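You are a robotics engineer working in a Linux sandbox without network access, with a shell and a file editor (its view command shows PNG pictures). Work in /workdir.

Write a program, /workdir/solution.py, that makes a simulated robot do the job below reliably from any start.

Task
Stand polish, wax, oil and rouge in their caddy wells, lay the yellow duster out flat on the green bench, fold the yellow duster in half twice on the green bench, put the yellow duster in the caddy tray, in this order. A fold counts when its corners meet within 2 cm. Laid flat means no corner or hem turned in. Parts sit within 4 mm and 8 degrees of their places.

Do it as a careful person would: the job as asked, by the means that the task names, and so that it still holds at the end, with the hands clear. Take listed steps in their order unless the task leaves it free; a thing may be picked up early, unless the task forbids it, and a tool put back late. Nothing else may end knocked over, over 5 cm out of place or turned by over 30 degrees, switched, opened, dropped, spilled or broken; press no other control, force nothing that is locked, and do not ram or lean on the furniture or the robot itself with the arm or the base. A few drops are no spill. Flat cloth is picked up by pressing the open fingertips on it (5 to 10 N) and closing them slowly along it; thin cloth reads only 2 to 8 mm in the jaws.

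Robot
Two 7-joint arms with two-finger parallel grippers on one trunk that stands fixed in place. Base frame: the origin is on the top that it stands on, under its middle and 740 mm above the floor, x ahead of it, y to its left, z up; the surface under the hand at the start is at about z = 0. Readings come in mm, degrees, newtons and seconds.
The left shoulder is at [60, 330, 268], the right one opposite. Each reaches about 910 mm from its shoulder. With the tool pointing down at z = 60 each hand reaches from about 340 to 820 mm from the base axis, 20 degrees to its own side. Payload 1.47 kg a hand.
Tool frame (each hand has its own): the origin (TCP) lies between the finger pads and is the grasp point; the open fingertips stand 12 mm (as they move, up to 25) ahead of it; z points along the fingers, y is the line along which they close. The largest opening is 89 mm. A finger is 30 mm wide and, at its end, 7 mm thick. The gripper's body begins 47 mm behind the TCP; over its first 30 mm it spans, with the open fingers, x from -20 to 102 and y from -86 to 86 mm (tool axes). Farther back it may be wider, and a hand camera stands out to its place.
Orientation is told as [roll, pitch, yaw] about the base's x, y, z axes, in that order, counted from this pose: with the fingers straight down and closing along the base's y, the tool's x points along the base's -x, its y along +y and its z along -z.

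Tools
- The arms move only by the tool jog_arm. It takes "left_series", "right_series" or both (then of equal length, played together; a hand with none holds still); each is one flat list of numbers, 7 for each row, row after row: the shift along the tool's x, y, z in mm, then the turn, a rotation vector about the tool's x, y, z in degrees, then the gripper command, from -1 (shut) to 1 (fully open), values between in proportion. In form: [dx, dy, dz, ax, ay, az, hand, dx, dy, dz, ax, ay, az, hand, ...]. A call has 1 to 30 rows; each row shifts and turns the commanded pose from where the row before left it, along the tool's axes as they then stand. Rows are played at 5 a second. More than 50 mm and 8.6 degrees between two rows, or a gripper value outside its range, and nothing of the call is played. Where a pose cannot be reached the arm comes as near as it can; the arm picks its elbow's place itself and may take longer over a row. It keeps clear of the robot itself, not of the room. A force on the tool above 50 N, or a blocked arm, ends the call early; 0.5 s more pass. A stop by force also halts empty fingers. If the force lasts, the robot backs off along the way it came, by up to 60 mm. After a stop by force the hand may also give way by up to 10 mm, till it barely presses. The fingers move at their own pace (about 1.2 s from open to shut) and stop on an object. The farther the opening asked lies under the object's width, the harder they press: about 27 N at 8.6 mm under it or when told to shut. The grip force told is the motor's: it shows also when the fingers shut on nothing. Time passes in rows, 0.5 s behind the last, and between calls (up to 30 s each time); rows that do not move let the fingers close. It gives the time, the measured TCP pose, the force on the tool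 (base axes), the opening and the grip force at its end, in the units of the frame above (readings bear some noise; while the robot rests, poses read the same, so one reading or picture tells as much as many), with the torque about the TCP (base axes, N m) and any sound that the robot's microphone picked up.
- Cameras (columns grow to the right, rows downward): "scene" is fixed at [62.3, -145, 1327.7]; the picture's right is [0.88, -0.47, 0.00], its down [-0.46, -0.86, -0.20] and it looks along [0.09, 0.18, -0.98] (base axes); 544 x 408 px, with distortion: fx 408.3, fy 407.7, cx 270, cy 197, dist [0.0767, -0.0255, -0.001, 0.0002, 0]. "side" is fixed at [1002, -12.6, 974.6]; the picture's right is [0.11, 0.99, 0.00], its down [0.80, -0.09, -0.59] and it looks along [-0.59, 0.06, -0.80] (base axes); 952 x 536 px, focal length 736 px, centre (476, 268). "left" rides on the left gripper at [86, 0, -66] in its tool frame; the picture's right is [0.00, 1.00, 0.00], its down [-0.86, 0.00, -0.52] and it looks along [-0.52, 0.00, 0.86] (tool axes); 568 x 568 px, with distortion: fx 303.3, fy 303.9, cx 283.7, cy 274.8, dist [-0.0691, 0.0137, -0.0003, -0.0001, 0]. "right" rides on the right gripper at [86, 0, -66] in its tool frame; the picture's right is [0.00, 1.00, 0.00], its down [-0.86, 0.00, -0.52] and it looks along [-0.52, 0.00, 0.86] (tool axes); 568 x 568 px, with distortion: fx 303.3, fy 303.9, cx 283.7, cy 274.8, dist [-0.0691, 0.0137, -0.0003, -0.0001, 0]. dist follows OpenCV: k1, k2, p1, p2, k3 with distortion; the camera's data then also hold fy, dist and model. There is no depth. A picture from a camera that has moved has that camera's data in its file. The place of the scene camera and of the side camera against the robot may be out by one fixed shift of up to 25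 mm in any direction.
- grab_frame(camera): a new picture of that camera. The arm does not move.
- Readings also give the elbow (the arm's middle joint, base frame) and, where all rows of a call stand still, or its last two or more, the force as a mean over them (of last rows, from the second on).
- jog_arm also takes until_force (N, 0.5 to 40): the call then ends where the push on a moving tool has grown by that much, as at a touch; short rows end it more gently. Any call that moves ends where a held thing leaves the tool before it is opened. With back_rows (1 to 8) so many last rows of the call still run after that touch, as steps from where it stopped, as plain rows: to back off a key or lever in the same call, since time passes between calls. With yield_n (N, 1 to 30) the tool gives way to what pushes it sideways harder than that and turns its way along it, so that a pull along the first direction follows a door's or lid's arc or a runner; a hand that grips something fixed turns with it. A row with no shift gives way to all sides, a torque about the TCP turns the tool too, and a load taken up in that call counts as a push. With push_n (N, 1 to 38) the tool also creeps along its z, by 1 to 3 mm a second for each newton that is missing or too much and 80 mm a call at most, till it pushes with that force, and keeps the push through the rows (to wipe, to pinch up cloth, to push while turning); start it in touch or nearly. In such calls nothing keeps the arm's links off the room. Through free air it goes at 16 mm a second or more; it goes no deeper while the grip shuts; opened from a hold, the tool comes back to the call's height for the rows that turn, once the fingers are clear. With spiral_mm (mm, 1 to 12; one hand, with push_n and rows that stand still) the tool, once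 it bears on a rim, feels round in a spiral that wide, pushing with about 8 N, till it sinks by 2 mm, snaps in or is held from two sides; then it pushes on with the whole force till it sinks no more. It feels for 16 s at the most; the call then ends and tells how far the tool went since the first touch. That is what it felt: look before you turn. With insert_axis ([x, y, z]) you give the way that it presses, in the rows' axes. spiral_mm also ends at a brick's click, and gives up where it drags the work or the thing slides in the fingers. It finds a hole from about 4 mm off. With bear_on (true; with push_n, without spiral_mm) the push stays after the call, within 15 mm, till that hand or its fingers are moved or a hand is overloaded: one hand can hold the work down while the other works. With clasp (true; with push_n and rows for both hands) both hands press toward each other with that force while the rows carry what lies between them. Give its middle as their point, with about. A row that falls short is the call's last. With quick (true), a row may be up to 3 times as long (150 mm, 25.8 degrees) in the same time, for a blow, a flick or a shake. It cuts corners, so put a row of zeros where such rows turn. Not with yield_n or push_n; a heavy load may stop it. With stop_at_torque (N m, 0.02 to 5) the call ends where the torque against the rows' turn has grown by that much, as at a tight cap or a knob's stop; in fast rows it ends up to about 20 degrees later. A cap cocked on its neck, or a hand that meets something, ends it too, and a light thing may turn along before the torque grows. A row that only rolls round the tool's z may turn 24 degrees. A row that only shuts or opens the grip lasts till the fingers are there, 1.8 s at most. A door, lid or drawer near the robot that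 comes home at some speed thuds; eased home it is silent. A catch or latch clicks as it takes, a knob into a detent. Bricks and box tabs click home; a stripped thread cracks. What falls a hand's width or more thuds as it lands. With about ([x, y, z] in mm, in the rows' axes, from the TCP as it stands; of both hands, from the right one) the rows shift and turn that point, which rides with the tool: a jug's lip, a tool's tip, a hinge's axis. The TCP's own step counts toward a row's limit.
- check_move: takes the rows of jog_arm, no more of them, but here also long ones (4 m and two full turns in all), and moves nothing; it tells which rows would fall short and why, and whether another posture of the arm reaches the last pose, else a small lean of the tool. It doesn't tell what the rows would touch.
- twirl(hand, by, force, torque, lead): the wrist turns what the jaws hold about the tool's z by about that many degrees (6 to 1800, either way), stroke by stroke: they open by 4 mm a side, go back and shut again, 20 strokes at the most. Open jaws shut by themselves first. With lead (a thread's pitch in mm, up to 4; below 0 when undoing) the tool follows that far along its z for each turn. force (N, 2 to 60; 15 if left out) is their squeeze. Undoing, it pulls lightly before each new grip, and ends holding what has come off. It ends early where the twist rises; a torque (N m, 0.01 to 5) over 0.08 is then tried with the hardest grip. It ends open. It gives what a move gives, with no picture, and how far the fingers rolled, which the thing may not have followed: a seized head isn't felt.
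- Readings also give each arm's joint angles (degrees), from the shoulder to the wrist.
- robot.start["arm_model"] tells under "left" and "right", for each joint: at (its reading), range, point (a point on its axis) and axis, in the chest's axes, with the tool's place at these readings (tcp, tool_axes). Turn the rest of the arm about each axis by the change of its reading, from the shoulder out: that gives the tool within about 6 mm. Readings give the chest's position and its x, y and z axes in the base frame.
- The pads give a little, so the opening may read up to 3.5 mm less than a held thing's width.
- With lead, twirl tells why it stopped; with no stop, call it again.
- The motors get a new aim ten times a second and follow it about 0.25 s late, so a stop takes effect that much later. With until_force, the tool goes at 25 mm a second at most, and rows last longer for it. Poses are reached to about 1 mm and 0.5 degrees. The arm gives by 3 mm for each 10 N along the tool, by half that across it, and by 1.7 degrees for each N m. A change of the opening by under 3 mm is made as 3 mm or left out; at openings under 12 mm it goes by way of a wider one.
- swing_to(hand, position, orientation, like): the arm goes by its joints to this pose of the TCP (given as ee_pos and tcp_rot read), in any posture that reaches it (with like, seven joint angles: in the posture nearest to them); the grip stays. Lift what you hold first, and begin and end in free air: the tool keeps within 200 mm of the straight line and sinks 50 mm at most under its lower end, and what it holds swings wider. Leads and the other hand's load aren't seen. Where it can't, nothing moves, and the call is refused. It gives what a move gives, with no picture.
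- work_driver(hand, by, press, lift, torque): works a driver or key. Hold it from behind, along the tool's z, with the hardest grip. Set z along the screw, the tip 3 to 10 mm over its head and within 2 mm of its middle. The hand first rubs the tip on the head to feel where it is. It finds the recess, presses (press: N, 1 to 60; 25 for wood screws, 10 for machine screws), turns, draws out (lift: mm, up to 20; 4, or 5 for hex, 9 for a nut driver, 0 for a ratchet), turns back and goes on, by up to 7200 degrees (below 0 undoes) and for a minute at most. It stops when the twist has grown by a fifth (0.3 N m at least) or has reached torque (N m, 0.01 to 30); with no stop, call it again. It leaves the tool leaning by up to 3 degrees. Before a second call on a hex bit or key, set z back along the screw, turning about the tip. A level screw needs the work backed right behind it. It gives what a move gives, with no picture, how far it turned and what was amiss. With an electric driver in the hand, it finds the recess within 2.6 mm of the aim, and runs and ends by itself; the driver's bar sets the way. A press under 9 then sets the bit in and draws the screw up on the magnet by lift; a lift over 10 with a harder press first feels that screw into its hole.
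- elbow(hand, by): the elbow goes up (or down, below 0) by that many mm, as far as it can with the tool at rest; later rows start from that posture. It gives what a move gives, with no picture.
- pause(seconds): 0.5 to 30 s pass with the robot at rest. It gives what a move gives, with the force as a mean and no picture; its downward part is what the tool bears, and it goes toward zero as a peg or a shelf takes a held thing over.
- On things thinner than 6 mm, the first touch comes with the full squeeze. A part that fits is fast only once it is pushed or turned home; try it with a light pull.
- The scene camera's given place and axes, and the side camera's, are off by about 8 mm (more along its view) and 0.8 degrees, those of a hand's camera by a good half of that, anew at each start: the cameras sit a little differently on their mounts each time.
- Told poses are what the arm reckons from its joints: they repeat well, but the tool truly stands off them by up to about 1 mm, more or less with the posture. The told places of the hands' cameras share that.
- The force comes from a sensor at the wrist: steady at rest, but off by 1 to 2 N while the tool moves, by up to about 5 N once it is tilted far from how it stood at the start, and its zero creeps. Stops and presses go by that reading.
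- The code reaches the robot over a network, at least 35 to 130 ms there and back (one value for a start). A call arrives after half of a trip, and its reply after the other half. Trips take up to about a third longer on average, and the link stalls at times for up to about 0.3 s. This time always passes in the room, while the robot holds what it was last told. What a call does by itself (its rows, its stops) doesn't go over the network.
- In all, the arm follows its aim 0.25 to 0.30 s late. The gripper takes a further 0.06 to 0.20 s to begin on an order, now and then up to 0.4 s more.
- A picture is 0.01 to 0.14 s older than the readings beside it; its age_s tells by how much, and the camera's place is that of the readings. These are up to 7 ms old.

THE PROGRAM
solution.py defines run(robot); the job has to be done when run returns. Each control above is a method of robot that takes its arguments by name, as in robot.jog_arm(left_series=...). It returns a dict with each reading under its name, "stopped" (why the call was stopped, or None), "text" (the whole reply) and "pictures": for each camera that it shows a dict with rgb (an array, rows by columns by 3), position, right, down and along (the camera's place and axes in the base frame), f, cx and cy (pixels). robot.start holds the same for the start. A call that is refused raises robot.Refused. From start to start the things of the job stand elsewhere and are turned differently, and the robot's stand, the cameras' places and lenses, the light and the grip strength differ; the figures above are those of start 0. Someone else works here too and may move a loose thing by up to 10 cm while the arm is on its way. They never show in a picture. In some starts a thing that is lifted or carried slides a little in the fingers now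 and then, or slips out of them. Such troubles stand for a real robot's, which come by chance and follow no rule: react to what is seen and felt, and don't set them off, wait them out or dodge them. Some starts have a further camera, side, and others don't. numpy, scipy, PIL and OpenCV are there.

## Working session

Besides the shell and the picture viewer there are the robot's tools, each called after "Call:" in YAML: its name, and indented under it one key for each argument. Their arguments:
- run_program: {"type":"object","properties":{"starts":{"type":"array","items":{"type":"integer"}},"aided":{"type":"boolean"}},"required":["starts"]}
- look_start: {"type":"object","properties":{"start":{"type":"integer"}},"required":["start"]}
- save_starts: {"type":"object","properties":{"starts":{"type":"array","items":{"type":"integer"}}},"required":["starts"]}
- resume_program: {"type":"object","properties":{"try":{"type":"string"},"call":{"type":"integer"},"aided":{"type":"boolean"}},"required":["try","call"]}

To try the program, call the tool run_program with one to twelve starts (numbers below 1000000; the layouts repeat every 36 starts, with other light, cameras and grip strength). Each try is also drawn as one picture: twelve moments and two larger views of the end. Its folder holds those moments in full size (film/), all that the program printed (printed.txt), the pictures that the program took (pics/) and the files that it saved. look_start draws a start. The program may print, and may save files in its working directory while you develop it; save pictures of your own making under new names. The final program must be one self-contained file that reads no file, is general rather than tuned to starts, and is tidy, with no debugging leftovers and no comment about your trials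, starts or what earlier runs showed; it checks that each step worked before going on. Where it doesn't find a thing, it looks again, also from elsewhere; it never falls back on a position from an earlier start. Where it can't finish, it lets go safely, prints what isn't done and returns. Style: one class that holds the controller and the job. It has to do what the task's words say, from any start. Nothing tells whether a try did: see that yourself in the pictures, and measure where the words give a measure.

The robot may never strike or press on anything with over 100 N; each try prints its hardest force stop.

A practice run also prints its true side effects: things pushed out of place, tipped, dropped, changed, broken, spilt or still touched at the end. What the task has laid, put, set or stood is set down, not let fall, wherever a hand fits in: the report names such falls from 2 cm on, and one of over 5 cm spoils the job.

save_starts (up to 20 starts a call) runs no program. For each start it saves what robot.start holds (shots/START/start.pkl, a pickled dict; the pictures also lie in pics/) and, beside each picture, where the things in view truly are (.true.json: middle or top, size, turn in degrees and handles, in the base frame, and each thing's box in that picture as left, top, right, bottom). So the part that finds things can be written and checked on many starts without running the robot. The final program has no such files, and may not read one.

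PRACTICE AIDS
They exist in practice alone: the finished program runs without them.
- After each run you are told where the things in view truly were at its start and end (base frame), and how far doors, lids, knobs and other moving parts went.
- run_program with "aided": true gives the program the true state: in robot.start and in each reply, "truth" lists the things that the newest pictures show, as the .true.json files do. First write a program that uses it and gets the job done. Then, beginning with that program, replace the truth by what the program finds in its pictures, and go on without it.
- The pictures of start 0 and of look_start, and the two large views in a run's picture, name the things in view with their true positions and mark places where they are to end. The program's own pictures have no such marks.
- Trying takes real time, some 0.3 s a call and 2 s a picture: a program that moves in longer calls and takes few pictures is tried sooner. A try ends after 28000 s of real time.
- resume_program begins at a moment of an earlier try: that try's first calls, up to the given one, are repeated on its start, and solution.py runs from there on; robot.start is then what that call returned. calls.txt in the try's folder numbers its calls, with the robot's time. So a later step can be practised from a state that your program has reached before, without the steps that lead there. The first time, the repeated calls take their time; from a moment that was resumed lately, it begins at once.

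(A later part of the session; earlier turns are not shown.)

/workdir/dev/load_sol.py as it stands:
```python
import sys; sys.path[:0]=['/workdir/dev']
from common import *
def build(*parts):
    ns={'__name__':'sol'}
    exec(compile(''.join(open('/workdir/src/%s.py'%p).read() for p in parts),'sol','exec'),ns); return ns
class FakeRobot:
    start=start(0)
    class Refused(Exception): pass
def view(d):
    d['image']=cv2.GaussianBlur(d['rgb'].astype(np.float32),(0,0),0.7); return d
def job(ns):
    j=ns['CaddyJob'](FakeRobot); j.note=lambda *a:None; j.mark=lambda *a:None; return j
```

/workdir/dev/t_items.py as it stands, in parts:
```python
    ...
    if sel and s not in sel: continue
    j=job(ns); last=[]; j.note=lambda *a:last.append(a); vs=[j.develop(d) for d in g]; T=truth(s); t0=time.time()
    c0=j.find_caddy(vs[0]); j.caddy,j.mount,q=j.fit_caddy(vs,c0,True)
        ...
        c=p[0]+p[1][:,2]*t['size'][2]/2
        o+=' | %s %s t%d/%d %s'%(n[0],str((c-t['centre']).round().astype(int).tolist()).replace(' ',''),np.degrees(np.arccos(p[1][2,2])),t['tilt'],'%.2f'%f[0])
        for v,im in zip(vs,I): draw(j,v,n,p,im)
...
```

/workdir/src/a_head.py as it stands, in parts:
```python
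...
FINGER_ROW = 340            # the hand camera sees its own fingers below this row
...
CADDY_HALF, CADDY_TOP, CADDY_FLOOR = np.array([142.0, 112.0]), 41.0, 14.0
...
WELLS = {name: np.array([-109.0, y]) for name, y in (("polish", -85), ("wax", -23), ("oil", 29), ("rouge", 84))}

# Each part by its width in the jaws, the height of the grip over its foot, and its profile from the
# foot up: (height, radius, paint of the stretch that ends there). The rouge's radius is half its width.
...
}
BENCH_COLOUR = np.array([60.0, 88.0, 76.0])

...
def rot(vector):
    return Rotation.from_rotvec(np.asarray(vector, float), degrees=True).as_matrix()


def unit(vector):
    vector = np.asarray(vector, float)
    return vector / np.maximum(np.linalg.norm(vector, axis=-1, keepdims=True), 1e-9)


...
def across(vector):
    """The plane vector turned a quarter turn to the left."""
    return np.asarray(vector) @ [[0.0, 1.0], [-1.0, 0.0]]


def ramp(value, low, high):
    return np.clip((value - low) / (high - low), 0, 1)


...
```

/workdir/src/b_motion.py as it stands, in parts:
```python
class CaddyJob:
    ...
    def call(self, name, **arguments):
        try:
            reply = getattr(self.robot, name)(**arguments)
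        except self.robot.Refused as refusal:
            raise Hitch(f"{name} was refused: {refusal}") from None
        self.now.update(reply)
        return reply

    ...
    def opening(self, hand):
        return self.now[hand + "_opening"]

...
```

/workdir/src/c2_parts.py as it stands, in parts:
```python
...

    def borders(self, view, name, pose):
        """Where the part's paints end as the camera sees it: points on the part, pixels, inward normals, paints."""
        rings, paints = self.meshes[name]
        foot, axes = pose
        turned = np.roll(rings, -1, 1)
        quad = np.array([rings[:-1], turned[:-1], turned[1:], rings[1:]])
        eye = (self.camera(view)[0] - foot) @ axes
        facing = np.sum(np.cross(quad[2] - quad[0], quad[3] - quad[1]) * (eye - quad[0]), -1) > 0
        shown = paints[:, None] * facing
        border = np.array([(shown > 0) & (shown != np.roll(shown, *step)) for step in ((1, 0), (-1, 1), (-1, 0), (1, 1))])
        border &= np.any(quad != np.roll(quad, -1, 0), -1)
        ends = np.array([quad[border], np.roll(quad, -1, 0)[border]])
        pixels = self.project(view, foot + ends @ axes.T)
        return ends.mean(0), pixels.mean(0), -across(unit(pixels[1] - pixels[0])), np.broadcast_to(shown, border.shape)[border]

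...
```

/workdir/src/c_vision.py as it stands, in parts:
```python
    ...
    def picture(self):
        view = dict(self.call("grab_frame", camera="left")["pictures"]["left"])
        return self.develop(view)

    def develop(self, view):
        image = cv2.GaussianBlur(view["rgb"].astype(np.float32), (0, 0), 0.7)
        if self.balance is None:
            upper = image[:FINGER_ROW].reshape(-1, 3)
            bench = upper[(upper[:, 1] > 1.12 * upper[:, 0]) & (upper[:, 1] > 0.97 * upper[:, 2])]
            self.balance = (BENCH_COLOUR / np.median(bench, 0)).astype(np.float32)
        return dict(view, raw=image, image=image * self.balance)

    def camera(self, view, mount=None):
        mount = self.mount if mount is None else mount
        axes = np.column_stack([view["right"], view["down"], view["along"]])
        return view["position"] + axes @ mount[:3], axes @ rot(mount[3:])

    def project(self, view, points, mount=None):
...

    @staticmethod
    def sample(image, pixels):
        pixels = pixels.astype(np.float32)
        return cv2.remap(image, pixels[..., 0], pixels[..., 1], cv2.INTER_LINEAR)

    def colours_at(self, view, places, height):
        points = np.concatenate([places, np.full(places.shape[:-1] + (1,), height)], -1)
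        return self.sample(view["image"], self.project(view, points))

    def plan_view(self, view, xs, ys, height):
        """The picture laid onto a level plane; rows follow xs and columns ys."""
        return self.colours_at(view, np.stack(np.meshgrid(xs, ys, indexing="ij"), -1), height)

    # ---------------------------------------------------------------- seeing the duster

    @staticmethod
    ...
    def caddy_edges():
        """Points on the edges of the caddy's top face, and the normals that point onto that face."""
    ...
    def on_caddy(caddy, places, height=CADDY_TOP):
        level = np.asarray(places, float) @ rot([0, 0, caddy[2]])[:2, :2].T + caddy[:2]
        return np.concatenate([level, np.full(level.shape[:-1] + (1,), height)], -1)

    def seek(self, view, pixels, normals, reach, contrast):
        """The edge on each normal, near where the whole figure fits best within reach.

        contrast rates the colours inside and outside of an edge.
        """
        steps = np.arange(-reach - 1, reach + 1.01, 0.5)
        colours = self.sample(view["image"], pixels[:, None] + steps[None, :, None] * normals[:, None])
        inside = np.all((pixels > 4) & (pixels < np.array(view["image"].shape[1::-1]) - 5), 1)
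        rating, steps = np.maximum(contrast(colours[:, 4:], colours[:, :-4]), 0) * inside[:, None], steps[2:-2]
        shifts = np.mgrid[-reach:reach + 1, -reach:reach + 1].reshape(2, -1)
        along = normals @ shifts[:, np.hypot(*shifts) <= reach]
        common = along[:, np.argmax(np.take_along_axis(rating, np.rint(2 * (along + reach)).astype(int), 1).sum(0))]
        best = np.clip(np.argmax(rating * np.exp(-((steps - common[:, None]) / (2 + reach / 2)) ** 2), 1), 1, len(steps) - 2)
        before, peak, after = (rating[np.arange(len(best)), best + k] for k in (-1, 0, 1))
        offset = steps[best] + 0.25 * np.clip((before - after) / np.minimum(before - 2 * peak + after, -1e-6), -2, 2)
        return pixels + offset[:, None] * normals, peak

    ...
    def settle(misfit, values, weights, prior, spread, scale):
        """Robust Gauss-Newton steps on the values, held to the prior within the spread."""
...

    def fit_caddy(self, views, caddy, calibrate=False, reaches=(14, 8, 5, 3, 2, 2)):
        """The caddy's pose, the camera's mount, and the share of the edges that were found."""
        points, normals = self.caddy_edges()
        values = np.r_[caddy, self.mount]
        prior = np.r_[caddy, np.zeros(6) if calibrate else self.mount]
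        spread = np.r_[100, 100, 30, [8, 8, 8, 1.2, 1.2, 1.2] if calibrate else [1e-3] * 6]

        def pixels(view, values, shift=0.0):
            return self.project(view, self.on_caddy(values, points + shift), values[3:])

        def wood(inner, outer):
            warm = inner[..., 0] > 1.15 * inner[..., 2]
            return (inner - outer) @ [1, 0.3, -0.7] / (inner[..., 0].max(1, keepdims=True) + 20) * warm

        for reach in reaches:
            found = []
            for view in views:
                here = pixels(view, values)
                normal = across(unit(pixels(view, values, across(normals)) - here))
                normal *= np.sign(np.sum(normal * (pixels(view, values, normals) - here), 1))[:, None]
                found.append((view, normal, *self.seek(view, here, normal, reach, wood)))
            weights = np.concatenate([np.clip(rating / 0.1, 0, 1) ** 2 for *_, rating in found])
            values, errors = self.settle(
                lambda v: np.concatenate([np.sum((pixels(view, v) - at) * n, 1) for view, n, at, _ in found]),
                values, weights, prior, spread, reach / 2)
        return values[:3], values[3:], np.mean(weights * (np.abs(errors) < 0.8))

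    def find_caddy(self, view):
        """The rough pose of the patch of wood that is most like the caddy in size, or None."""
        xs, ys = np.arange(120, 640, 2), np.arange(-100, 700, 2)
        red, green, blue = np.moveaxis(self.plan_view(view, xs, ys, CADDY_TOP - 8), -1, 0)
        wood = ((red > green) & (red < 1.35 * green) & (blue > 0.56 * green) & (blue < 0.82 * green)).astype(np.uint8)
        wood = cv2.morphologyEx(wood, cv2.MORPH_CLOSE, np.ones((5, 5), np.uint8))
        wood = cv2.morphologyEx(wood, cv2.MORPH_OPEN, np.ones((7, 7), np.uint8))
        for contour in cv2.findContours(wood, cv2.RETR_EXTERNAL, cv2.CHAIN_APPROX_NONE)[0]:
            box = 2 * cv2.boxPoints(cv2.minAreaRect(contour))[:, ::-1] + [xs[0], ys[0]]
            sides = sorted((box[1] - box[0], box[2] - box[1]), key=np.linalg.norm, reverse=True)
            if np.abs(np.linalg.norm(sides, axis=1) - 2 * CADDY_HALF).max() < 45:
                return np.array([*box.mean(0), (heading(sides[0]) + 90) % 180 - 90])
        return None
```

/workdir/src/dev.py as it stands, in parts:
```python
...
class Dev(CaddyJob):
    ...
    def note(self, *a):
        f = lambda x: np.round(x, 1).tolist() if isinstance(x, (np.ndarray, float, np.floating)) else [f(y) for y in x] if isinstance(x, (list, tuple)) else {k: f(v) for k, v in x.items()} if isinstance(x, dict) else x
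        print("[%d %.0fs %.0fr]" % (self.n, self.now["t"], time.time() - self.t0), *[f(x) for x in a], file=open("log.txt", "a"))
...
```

View /workdir/viz/a.png

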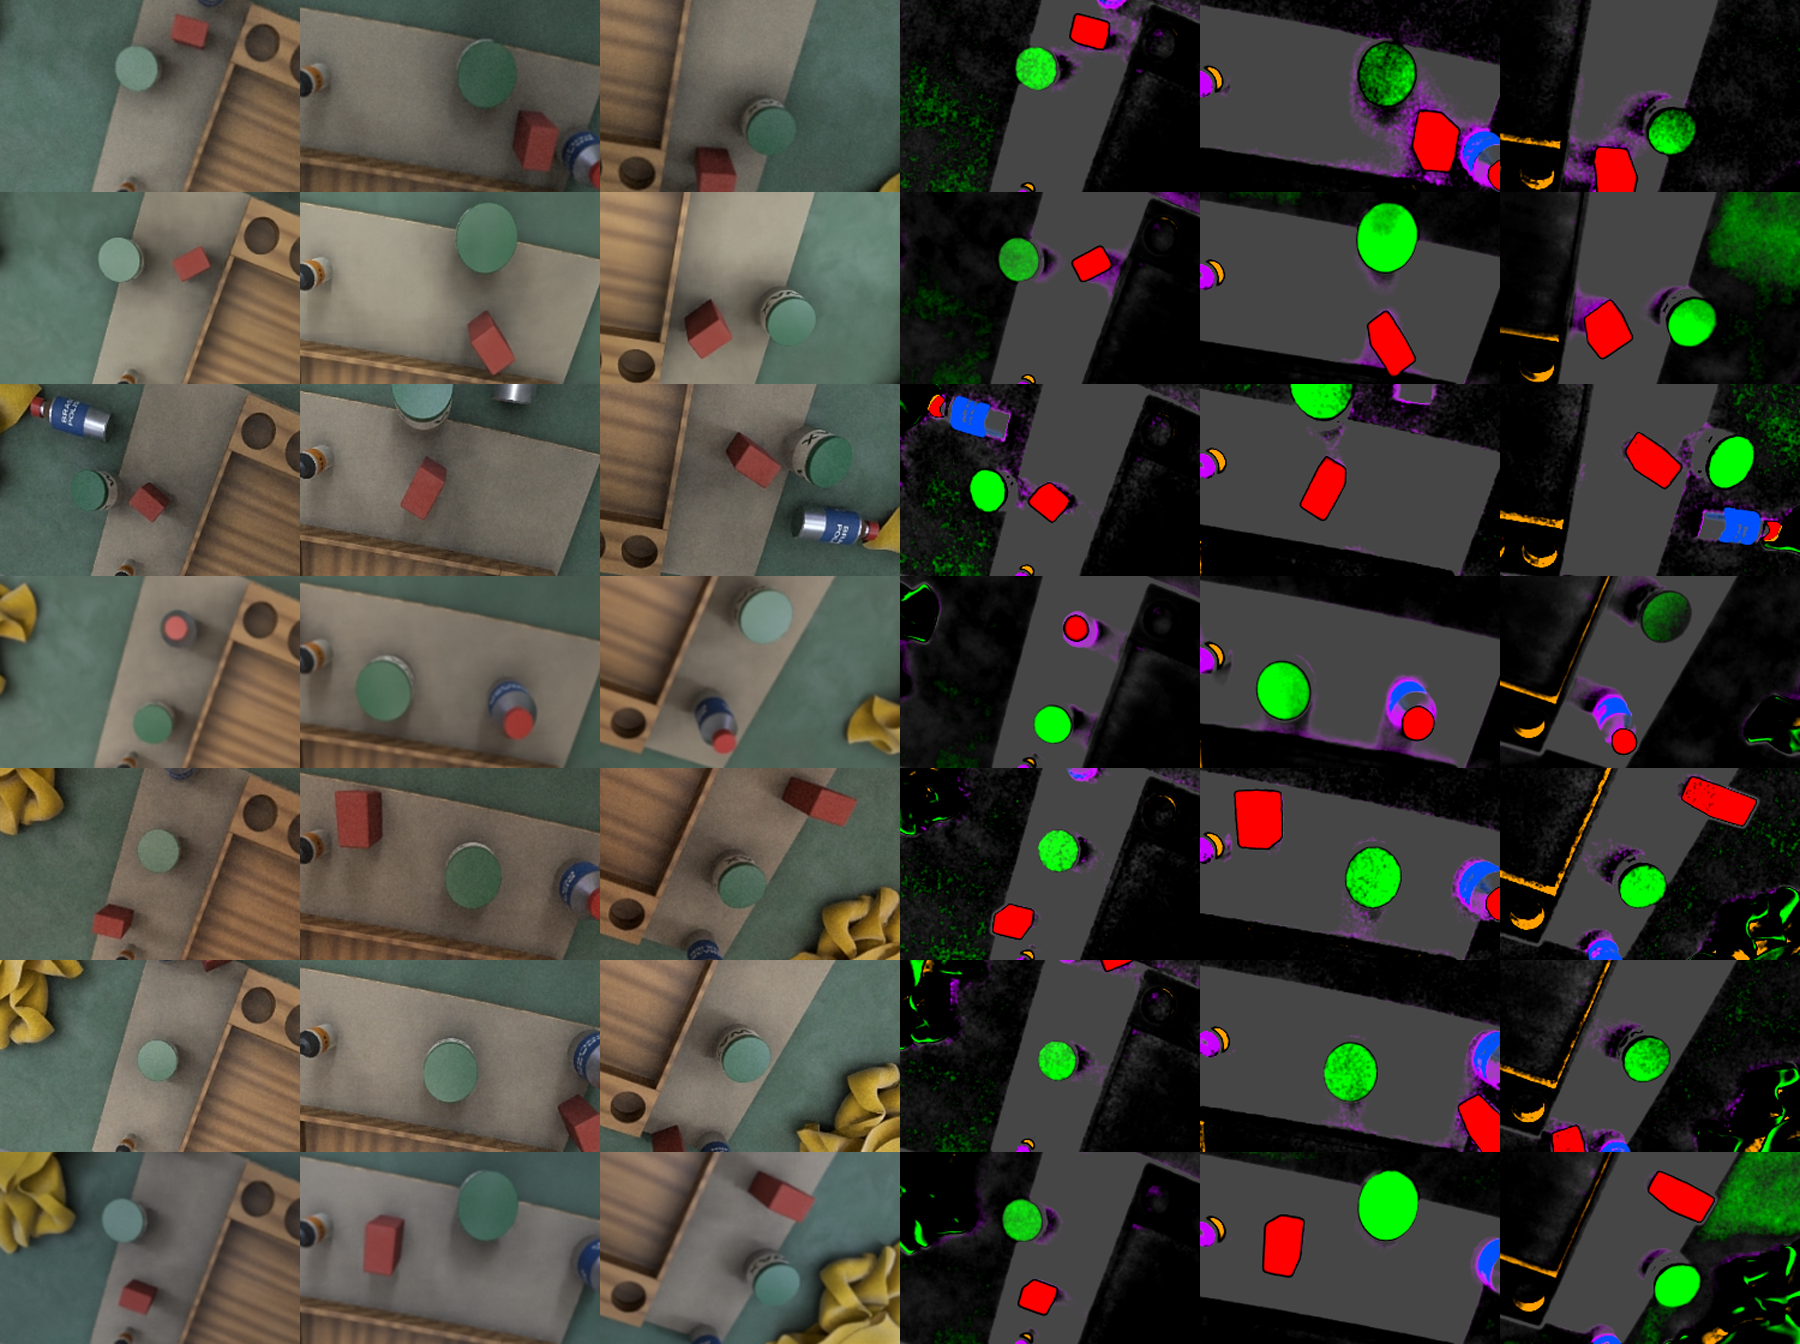

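```bash
cd /workdir; python3 - <<'E'
s=open('src/a_head.py').read()
a=s.index('# Each part by'); b=s.index('BENCH_COLOUR')
s=s[:a]+'''# Each part by its width in the jaws, the height of the grip over its foot, the paints that it is known
# by with their heights, and its profile from the foot up: (height, radius, paint up to there).
PLAIN, BLUE, RED, GREEN, ORANGE, BLACK, WHITE = range(7)
PARTS = {
    "polish": dict(width=38, grip=55, keys=[(BLUE, 46), (RED, 91)], profile=[
        (0, 19, PLAIN), (27, 19, PLAIN), (66, 19, BLUE), (80, 9, PLAIN), (84, 11, PLAIN), (95, 11, RED), (95, 0, RED)]),
    "wax": dict(width=48, grip=50, keys=[(GREEN, 49)], profile=[
        (0, 23.5, PLAIN), (20, 23.5, PLAIN), (42, 23.5, WHITE), (43, 24.3, GREEN), (49, 24.3, GREEN), (49, 0, GREEN)]),
    "oil": dict(width=20, grip=55, keys=[(ORANGE, 41), (BLACK, 64)], profile=[
        (0, 10, PLAIN), (30, 10, WHITE), (52, 10, ORANGE), (58, 10, PLAIN), (66, 5.5, BLACK), (73, 5.5, BLACK),
        (74, 2.8, PLAIN), (88, 1.6, PLAIN), (88, 0, PLAIN)]),
    "rouge": dict(width=24, grip=58, keys=[(RED, 35)], profile=[(0, 12, RED), (70, 12, RED), (70, 0, RED)]),
}
'''+s[b:]
open('src/a_head.py','w').write(s)

s=open('src/c_vision.py').read()
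s=s.replace('''        inside = np.all((pixels > 4) & (pixels < np.array(view["image"].shape[1::-1]) - 5), 1)
        rating, steps = np.maximum(contrast(colours[:, 4:], colours[:, :-4]), 0) * inside[:, None], steps[2:-2]
''','''        rating, steps = np.maximum(contrast(colours[:, 4:], colours[:, :-4]), 0), steps[2:-2]
''')
s=s.replace('''    def colours_at(self, view, places, height):
        points = np.concatenate([places, np.full(places.shape[:-1] + (1,), height)], -1)
        return self.sample(view["image"], self.project(view, points))

    def plan_view(self, view, xs, ys, height):
        """The picture laid onto a level plane; rows follow xs and columns ys."""
        return self.colours_at(view, np.stack(np.meshgrid(xs, ys, indexing="ij"), -1), height)
''','''    @staticmethod
    def in_sight(view, pixels):
        """Which pixels lie in the picture and off the fingers."""
        rows, columns = view["image"].shape[:2]
        between = (np.abs(pixels[:, 0] - view["cx"]) < 1.4 * view["opening"] + 25) & (pixels[:, 1] < rows - 45)
        return np.all(pixels > 5, 1) & (pixels[:, 0] < columns - 6) & ((pixels[:, 1] < FINGER_ROW) | between)

    def colours_at(self, view, places, height, layer="image"):
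        points = np.concatenate([places, np.full(places.shape[:-1] + (1,), height)], -1)
        return self.sample(view[layer], self.project(view, points))

    def plan_view(self, view, xs, ys, height, layer="image"):
        """The picture laid onto a level plane; rows follow xs and columns ys."""
        return self.colours_at(view, np.stack(np.meshgrid(xs, ys, indexing="ij"), -1), height, layer)
''')
s=s.replace('''        view = dict(self.call("grab_frame", camera="left")["pictures"]["left"])
        return self.develop(view)
''','''        view = self.call("grab_frame", camera="left")["pictures"]["left"]
        return self.develop(dict(view, opening=self.opening("left")))
''')
s=s.replace('return dict(view, raw=image, image=image * self.balance)','''image *= self.balance
        return dict(view, image=image, **{f"paint {k}": share for k, share in enumerate(self.paints(image[:FINGER_ROW]))})''')
a=s.index('    def fit_caddy'); b=s.index('    def find_caddy')
s=s[:a]+'''    def fit_caddy(self, views, caddy, calibrate=False, reaches=(14, 8, 5, 3, 2, 2), turn=30):
        """The caddy's pose, the camera's mount, and the share of the edges in sight that were found."""
        points, normals = self.caddy_edges()
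        values = np.r_[caddy, self.mount]
        prior = np.r_[caddy, np.zeros(6) if calibrate else self.mount]
        spread = np.r_[100, 100, turn, [8, 8, 8, 1.2, 1.2, 1.2] if calibrate else [1e-3] * 6]

        def pixels(view, values, shift=0.0):
            return self.project(view, self.on_caddy(values, points + shift), values[3:])

        def wood(inner, outer):
            warm = inner[..., 0] > 1.15 * inner[..., 2]
            return (inner - outer) @ [1, 0.3, -0.7] / (inner[..., 0].max(1, keepdims=True) + 20) * warm

        def misfit(values):
            return np.concatenate([np.sum((pixels(view, values)[seen] - at) * normal, 1) for view, seen, normal, at, _ in found])

        for reach in reaches:
            found = []
            for view in views:
                here = pixels(view, values)
                normal = across(unit(pixels(view, values, across(normals)) - here))
                normal *= np.sign(np.sum(normal * (pixels(view, values, normals) - here), 1))[:, None]
                seen = self.in_sight(view, here)
                if seen.sum() > 20:
                    found.append((view, seen, normal[seen], *self.seek(view, here[seen], normal[seen], reach, wood)))
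            if not found:
                return caddy, self.mount, 0.0
            weights = np.concatenate([ramp(rating, 0, 0.1) ** 2 for *_, rating in found])
            values, errors = self.settle(misfit, values, weights, prior, spread, reach / 2)
        return values[:3], values[3:], np.mean(weights * (np.abs(errors) < 0.4 * reaches[-1]))

'''+s[b:]
open('src/c_vision.py','w').write(s)

s=open('src/c2_parts.py').read()
a=s.index('    def borders(')
s=s[:a]+'''    def surface(self, name, pose):
        return pose[0] + self.meshes[name][0].reshape(-1, 3) @ pose[1].T

    def borders(self, view, name, pose):
        """Where the part's paints end as the camera sees it: points on the part, pixels, inward normals, paints."""
        rings, paints = self.meshes[name]
        foot, axes = pose
        turned = np.roll(rings, -1, 1)
        quad = np.array([rings[:-1], turned[:-1], turned[1:], rings[1:]])
        eye = (self.camera(view)[0] - foot) @ axes
        shown = paints[:, None] * (np.sum(np.cross(quad[2] - quad[0], quad[3] - quad[1]) * (eye - quad[0]), -1) > 0)
        beyond = [np.pad(shown, ((1, 0), (0, 0)))[:-1], np.roll(shown, -1, 1), np.pad(shown, ((0, 1), (0, 0)))[1:], np.roll(shown, 1, 1)]
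        border = (shown > 0) & (shown != beyond) & np.any(quad != np.roll(quad, -1, 0), -1)
        ends = np.array([quad[border], np.roll(quad, -1, 0)[border]])
        places = foot + ends @ axes.T
        pixels = self.project(view, places)
        local = (places[0, :, :2] - self.caddy[:2]) @ rot([0, 0, self.caddy[2]])[:2, :2]
        sunk = (places[0, :, 2] < CADDY_TOP + 2) & np.all(np.abs(local - [WELLS["oil"][0], 0]) < [26, CADDY_HALF[1]], 1)
        seen = self.in_sight(view, pixels.mean(0)) & ~sunk
        return (ends.mean(0)[seen], pixels.mean(0)[seen], -across(unit(pixels[1] - pixels[0]))[seen],
                np.broadcast_to(shown, border.shape)[border][seen])

    def find_borders(self, views, name, pose, reach):
        """For each view of the part: the view, points on the part, normals, the edges' pixels, and their weights."""
        def contrast(inner, outer):
            own = [np.take_along_axis(self.paints(colours), paints[None, :, None], 0)[0] for colours in (inner, outer)]
            step = np.linalg.norm(inner - outer, axis=-1) / (0.25 * np.linalg.norm(inner + outer, axis=-1) + 10)
            return np.minimum(step, 1.5) * ramp(own[0] - own[1], -0.3, 0.3) * ramp(own[0], 0, 0.5)

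        found = []
        for view in views:
            points, pixels, normals, paints = self.borders(view, name, pose)
            if len(points) > 10:
                edges, rating = self.seek(view, pixels, normals, reach, contrast)
                found.append((view, points, normals, edges, ramp(rating, 0.03, 0.22)))
        return found

    def match(self, views, name, pose, reach=1):
        """The share of the part's borders that show in the views."""
        shares = [weights.mean() for *_, weights in self.find_borders(views, name, pose, reach)]
        return np.sum(shares) / (len(shares) + 0.3 * (len(views) - len(shares)))

    def fit_part(self, views, name, pose, spread=(20, 20, 8, 8, 8, 20), reaches=(7, 5, 3, 2, 2), frame=np.eye(3)):
        """The pose refined on the views; spread bounds its shift and turn along the frame's axes."""
        pivot = np.array([0, 0, PARTS[name]["keys"][0][1]])

        def moved(values):
            axes = rot(frame @ values[3:]) @ pose[1]
            return pose[0] + frame @ values[:3] + (pose[1] - axes) @ pivot, axes

        def misfit(values):
            foot, axes = moved(values)
            return np.concatenate([np.sum((self.project(view, foot + points @ axes.T) - edges) * normals, 1)
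                                   for view, points, normals, edges, _ in found])

        values = np.zeros(6)
        for reach in reaches:
            found = self.find_borders(views, name, moved(values), reach)
            if found:
                weights = 0.1 * np.concatenate([weights for *_, weights in found])
                values = self.settle(misfit, values, weights, np.zeros(6), np.array(spread, float), 0.7 + reach / 2)[0]
        return moved(values)

    def key_places(self, views, name, lying):
        """The few places where the paints of the part, standing or lying, show in the views."""
        keys, width = PARTS[name]["keys"], PARTS[name]["width"]
        xs, ys, heights, odds = np.arange(110, 610, 3), np.arange(-330, 620, 3), [], 1
        for paint, along in keys:
            heights.append(width / 2 + 6 if lying else along + 8)
            seen = sum(np.sqrt(cv2.GaussianBlur(self.plan_view(view, xs, ys, heights[-1], f"paint {paint}"), (0, 0), width / 10))
                       for view in views)
            span = 1 + 2 * (abs(along - keys[0][1]) // 3) * lying
            odds = odds * cv2.dilate(seen, np.ones((span, span), np.uint8))
        peaks = np.argwhere((odds == cv2.dilate(odds, np.ones((11, 11), np.uint8))) & (odds > 0.25 * odds.max()))
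        return [np.array([xs[i], ys[k], heights[0]]) for i, k in sorted(peaks, key=lambda peak: -odds[tuple(peak)])[:4]]

    def find_part(self, views, name):
        """The part's pose as (middle of its foot, axes with z from the foot up), or None."""
        if name == "rouge":
            stances = [[rot([0, 0, yaw]) for yaw in range(0, 180, 20)],
                       [rot([0, 0, yaw]) @ rot([0, 90, 0]) @ rot([0, 0, spin]) for yaw in range(0, 180, 20) for spin in (0, 90)]]
        else:
            stances = [[np.eye(3)], [rot([0, 0, yaw]) @ rot([0, 90, 0]) for yaw in range(0, 360, 24)]]
        fits = []
        for lying in (0, 1):
            seeds = [(place - PARTS[name]["keys"][0][1] * axes[:, 2], axes)
                     for place in self.key_places(views, name, lying) for axes in stances[lying]]
            for seed in sorted(seeds, key=lambda seed: -self.match(views, name, seed, 5))[:4]:
                pose = self.fit_part(views, name, seed)
                askew = abs(np.degrees(np.arccos(pose[1][2, 2])) - 90 * lying)
                afloat = max(abs(self.surface(name, pose)[:, 2].min() - 7) - 10, 0)
                fits.append((self.match(views, name, pose) - 0.003 * askew - 0.008 * afloat, pose))
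        self.note("found", name, [(int(100 * fit), pose[0], 100 * pose[1][:, 2]) for fit, pose in sorted(fits, key=lambda fit: -fit[0])[:2]])
        fit, pose = max(fits, key=lambda fit: fit[0], default=(0, None))
        return pose if fit > 0.4 else None

'''
open('src/c2_parts.py','w').write(s)
s=open('dev/t_items.py').read()
s=s.replace("j.develop(d)","j.develop(dict(d,opening=88))").replace("'%.2f'%f[0]","f")
open('dev/t_items.py','w').write(s)
E
python3 dev/t_items.py | sed 's/c0 \[[^]]*\] //'
```

```text
 0 c [1.1, -1.0, -0.8] q 0.98 | p [-1,1,0] t0/0 [77, 26] | w [0,-1,-3] t2/0 [57, 16] | o [-1,-2,0] t1/0 [62, 16] | r [-2,0,-1] t1/0 [92, 91] 1.6s
 1 c [-0.2, -0.2, -0.2] q 0.99 | p [1,0,2] t90/90 [88, 88] | w [1,1,-1] t3/0 [62, 17] | o [0,0,0] t0/0 [63, 26] | r [-1,0,0] t1/0 [97, 97] 1.5s
 3 c [0.9, -0.5, 0.1] q 0.99 | p [2,1,1] t91/90 [88, 88] | w [0,-3,-2] t11/17 [59, 22] | o [1,0,0] t1/0 [65, 20] | r [1,0,0] t0/0 [95, 95] 1.4s
 7 c [0.5, 0.8, -0.3] q 0.99 | p [1,2,1] t90/90 [89, 89] | w [-1,3,3] t6/0 [70, 17] | o [0,1,0] t1/0 [63, 17] | r [-7,20,25] t4/90 [58, 56] 1.4s
19 c [-2.1, -0.2, 0.6] q 0.99 | p [1,1,2] t91/90 [87, 87] | w [0,-1,-1] t3/0 [75, 22] | o [0,1,1] t0/0 [64, 26] | r [1,1,-1] t0/0 [87, 87] 1.4s
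29 c [-0.4, 0.7, -0.0] q 0.99 | p [1,3,1] t91/90 [81, 81] | w [1,-3,-2] t11/23 [57, 23] | o [-1,1,1] t0/0 [62, 24] | r [0,1,-1] t1/0 [92, 91] 1.5s
34 c [0.5, -1.5, 0.2] q 1.00 | p [2,-1,2] t90/90 [90, 90] | w [2,-1,-2] t2/0 [70, 28] | o [1,-1,0] t1/0 [65, 15] | r [-3,15,21] t4/90 [59, 58] 1.4s
 0 c [0.3, -0.8, -0.4] q 0.98 | p [-1,0,-1] t0/0 [78, 28] | w [0,-1,-1] t3/0 [69, 20] | o [-1,-1,0] t0/0 [65, 23] | r [-1,0,-1] t1/0 [90, 88] 1.6s
10 c [0.9, -0.1, -0.4] q 0.97 | p [0,1,0] t0/0 [69, 11] | w [-1,-2,3] t2/0 [44, 34] | o [0,-1,1] t0/0 [62, 19] | r [0,-1,0] t1/0 [73, 73] 1.5s
15 c [0.3, -0.5, -0.4] q 0.98 | p [-1,0,0] t0/0 [79, 17] | w [0,0,-1] t2/0 [64, 24] | o [-1,-1,1] t0/0 [66, 15] | r [-1,0,0] t1/0 [85, 85] 1.5s
17 c [2.3, 0.7, -0.1] q 1.00 | p [2,1,-1] t0/0 [76, 18] | w [2,1,-2] t1/0 [67, 25] | o [2,1,1] t0/0 [69, 17] | r [2,1,0] t1/0 [90, 90] 1.6s
18 c [0.4, -0.8, -0.1] q 0.98 | p [0,-1,0] t0/0 [80, 20] | w [0,-1,-1] t0/0 [67, 28] | o [0,0,1] t0/0 [68, 22] | r [1,0,0] t0/0 [95, 95] 1.5s
 2 c [0.4, 0.1, -0.7] q 0.99 | p [-2,2,0] t0/0 [81, 26] | w [-2,0,-2] t1/0 [60, 17] | o [-2,-1,1] t0/0 [67, 34] | r [-2,2,-1] t2/0 [91, 90] 1.5s
21 c [-0.8, -1.5, -0.6] q 0.98 | p [-2,0,0] t0/0 [80, 20] | w [-2,-1,-2] t1/0 [64, 29] | o [-3,-2,1] t0/0 [62, 16] | r [-2,-2,-1] t1/0 [83, 81] 1.5s
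23 c [0.2, -0.6, 0.1] q 0.97 | p [1,-1,0] t0/0 [76, 19] | w [2,-1,0] t3/0 [63, 23] | o [0,0,1] t0/0 [65, 20] | r [1,0,0] t0/0 [85, 85] 1.6s
25 c [1.7, 0.4, -0.8] q 0.98 | p [0,1,0] t0/0 [71, 31] | w [-1,0,-1] t3/0 [61, 27] | o [-1,-1,1] t0/0 [68, 18] | r [-1,0,-1] t0/0 [91, 91] 1.6s
27 c [0.0, -0.9, 0.3] q 0.98 | p [1,-1,0] t0/0 [76, 16] | w [2,-1,-1] t3/0 [57, 23] | o [1,0,1] t0/0 [64, 16] | r [1,1,-1] t1/0 [80, 80] 1.5s
31 c [-0.5, -0.1, 0.4] q 0.99 | p [1,-1,0] t0/0 [76, 18] | w [2,0,-1] t3/0 [66, 23] | o [1,1,0] t0/0 [66, 18] | r [1,1,-1] t0/0 [89, 89] 1.7s
32 c [0.9, -0.1, -0.4] q 0.99 | p [-1,1,-1] t0/0 [76, 18] | w [1,0,-2] t3/0 [65, 20] | o [0,-1,1] t0/0 [68, 28] | r [0,1,-1] t0/0 [97, 97] 1.6s
 4 c [-1.7, 0.5, 0.3] q 0.98 | p [0,0,0] t0/0 [82, 20] | w [0,0,0] t2/0 [50, 26] | o [0,1,0] t0/0 [64, 16] | r [1,-1,-2] t88/90 [71, 70] 1.6s
```

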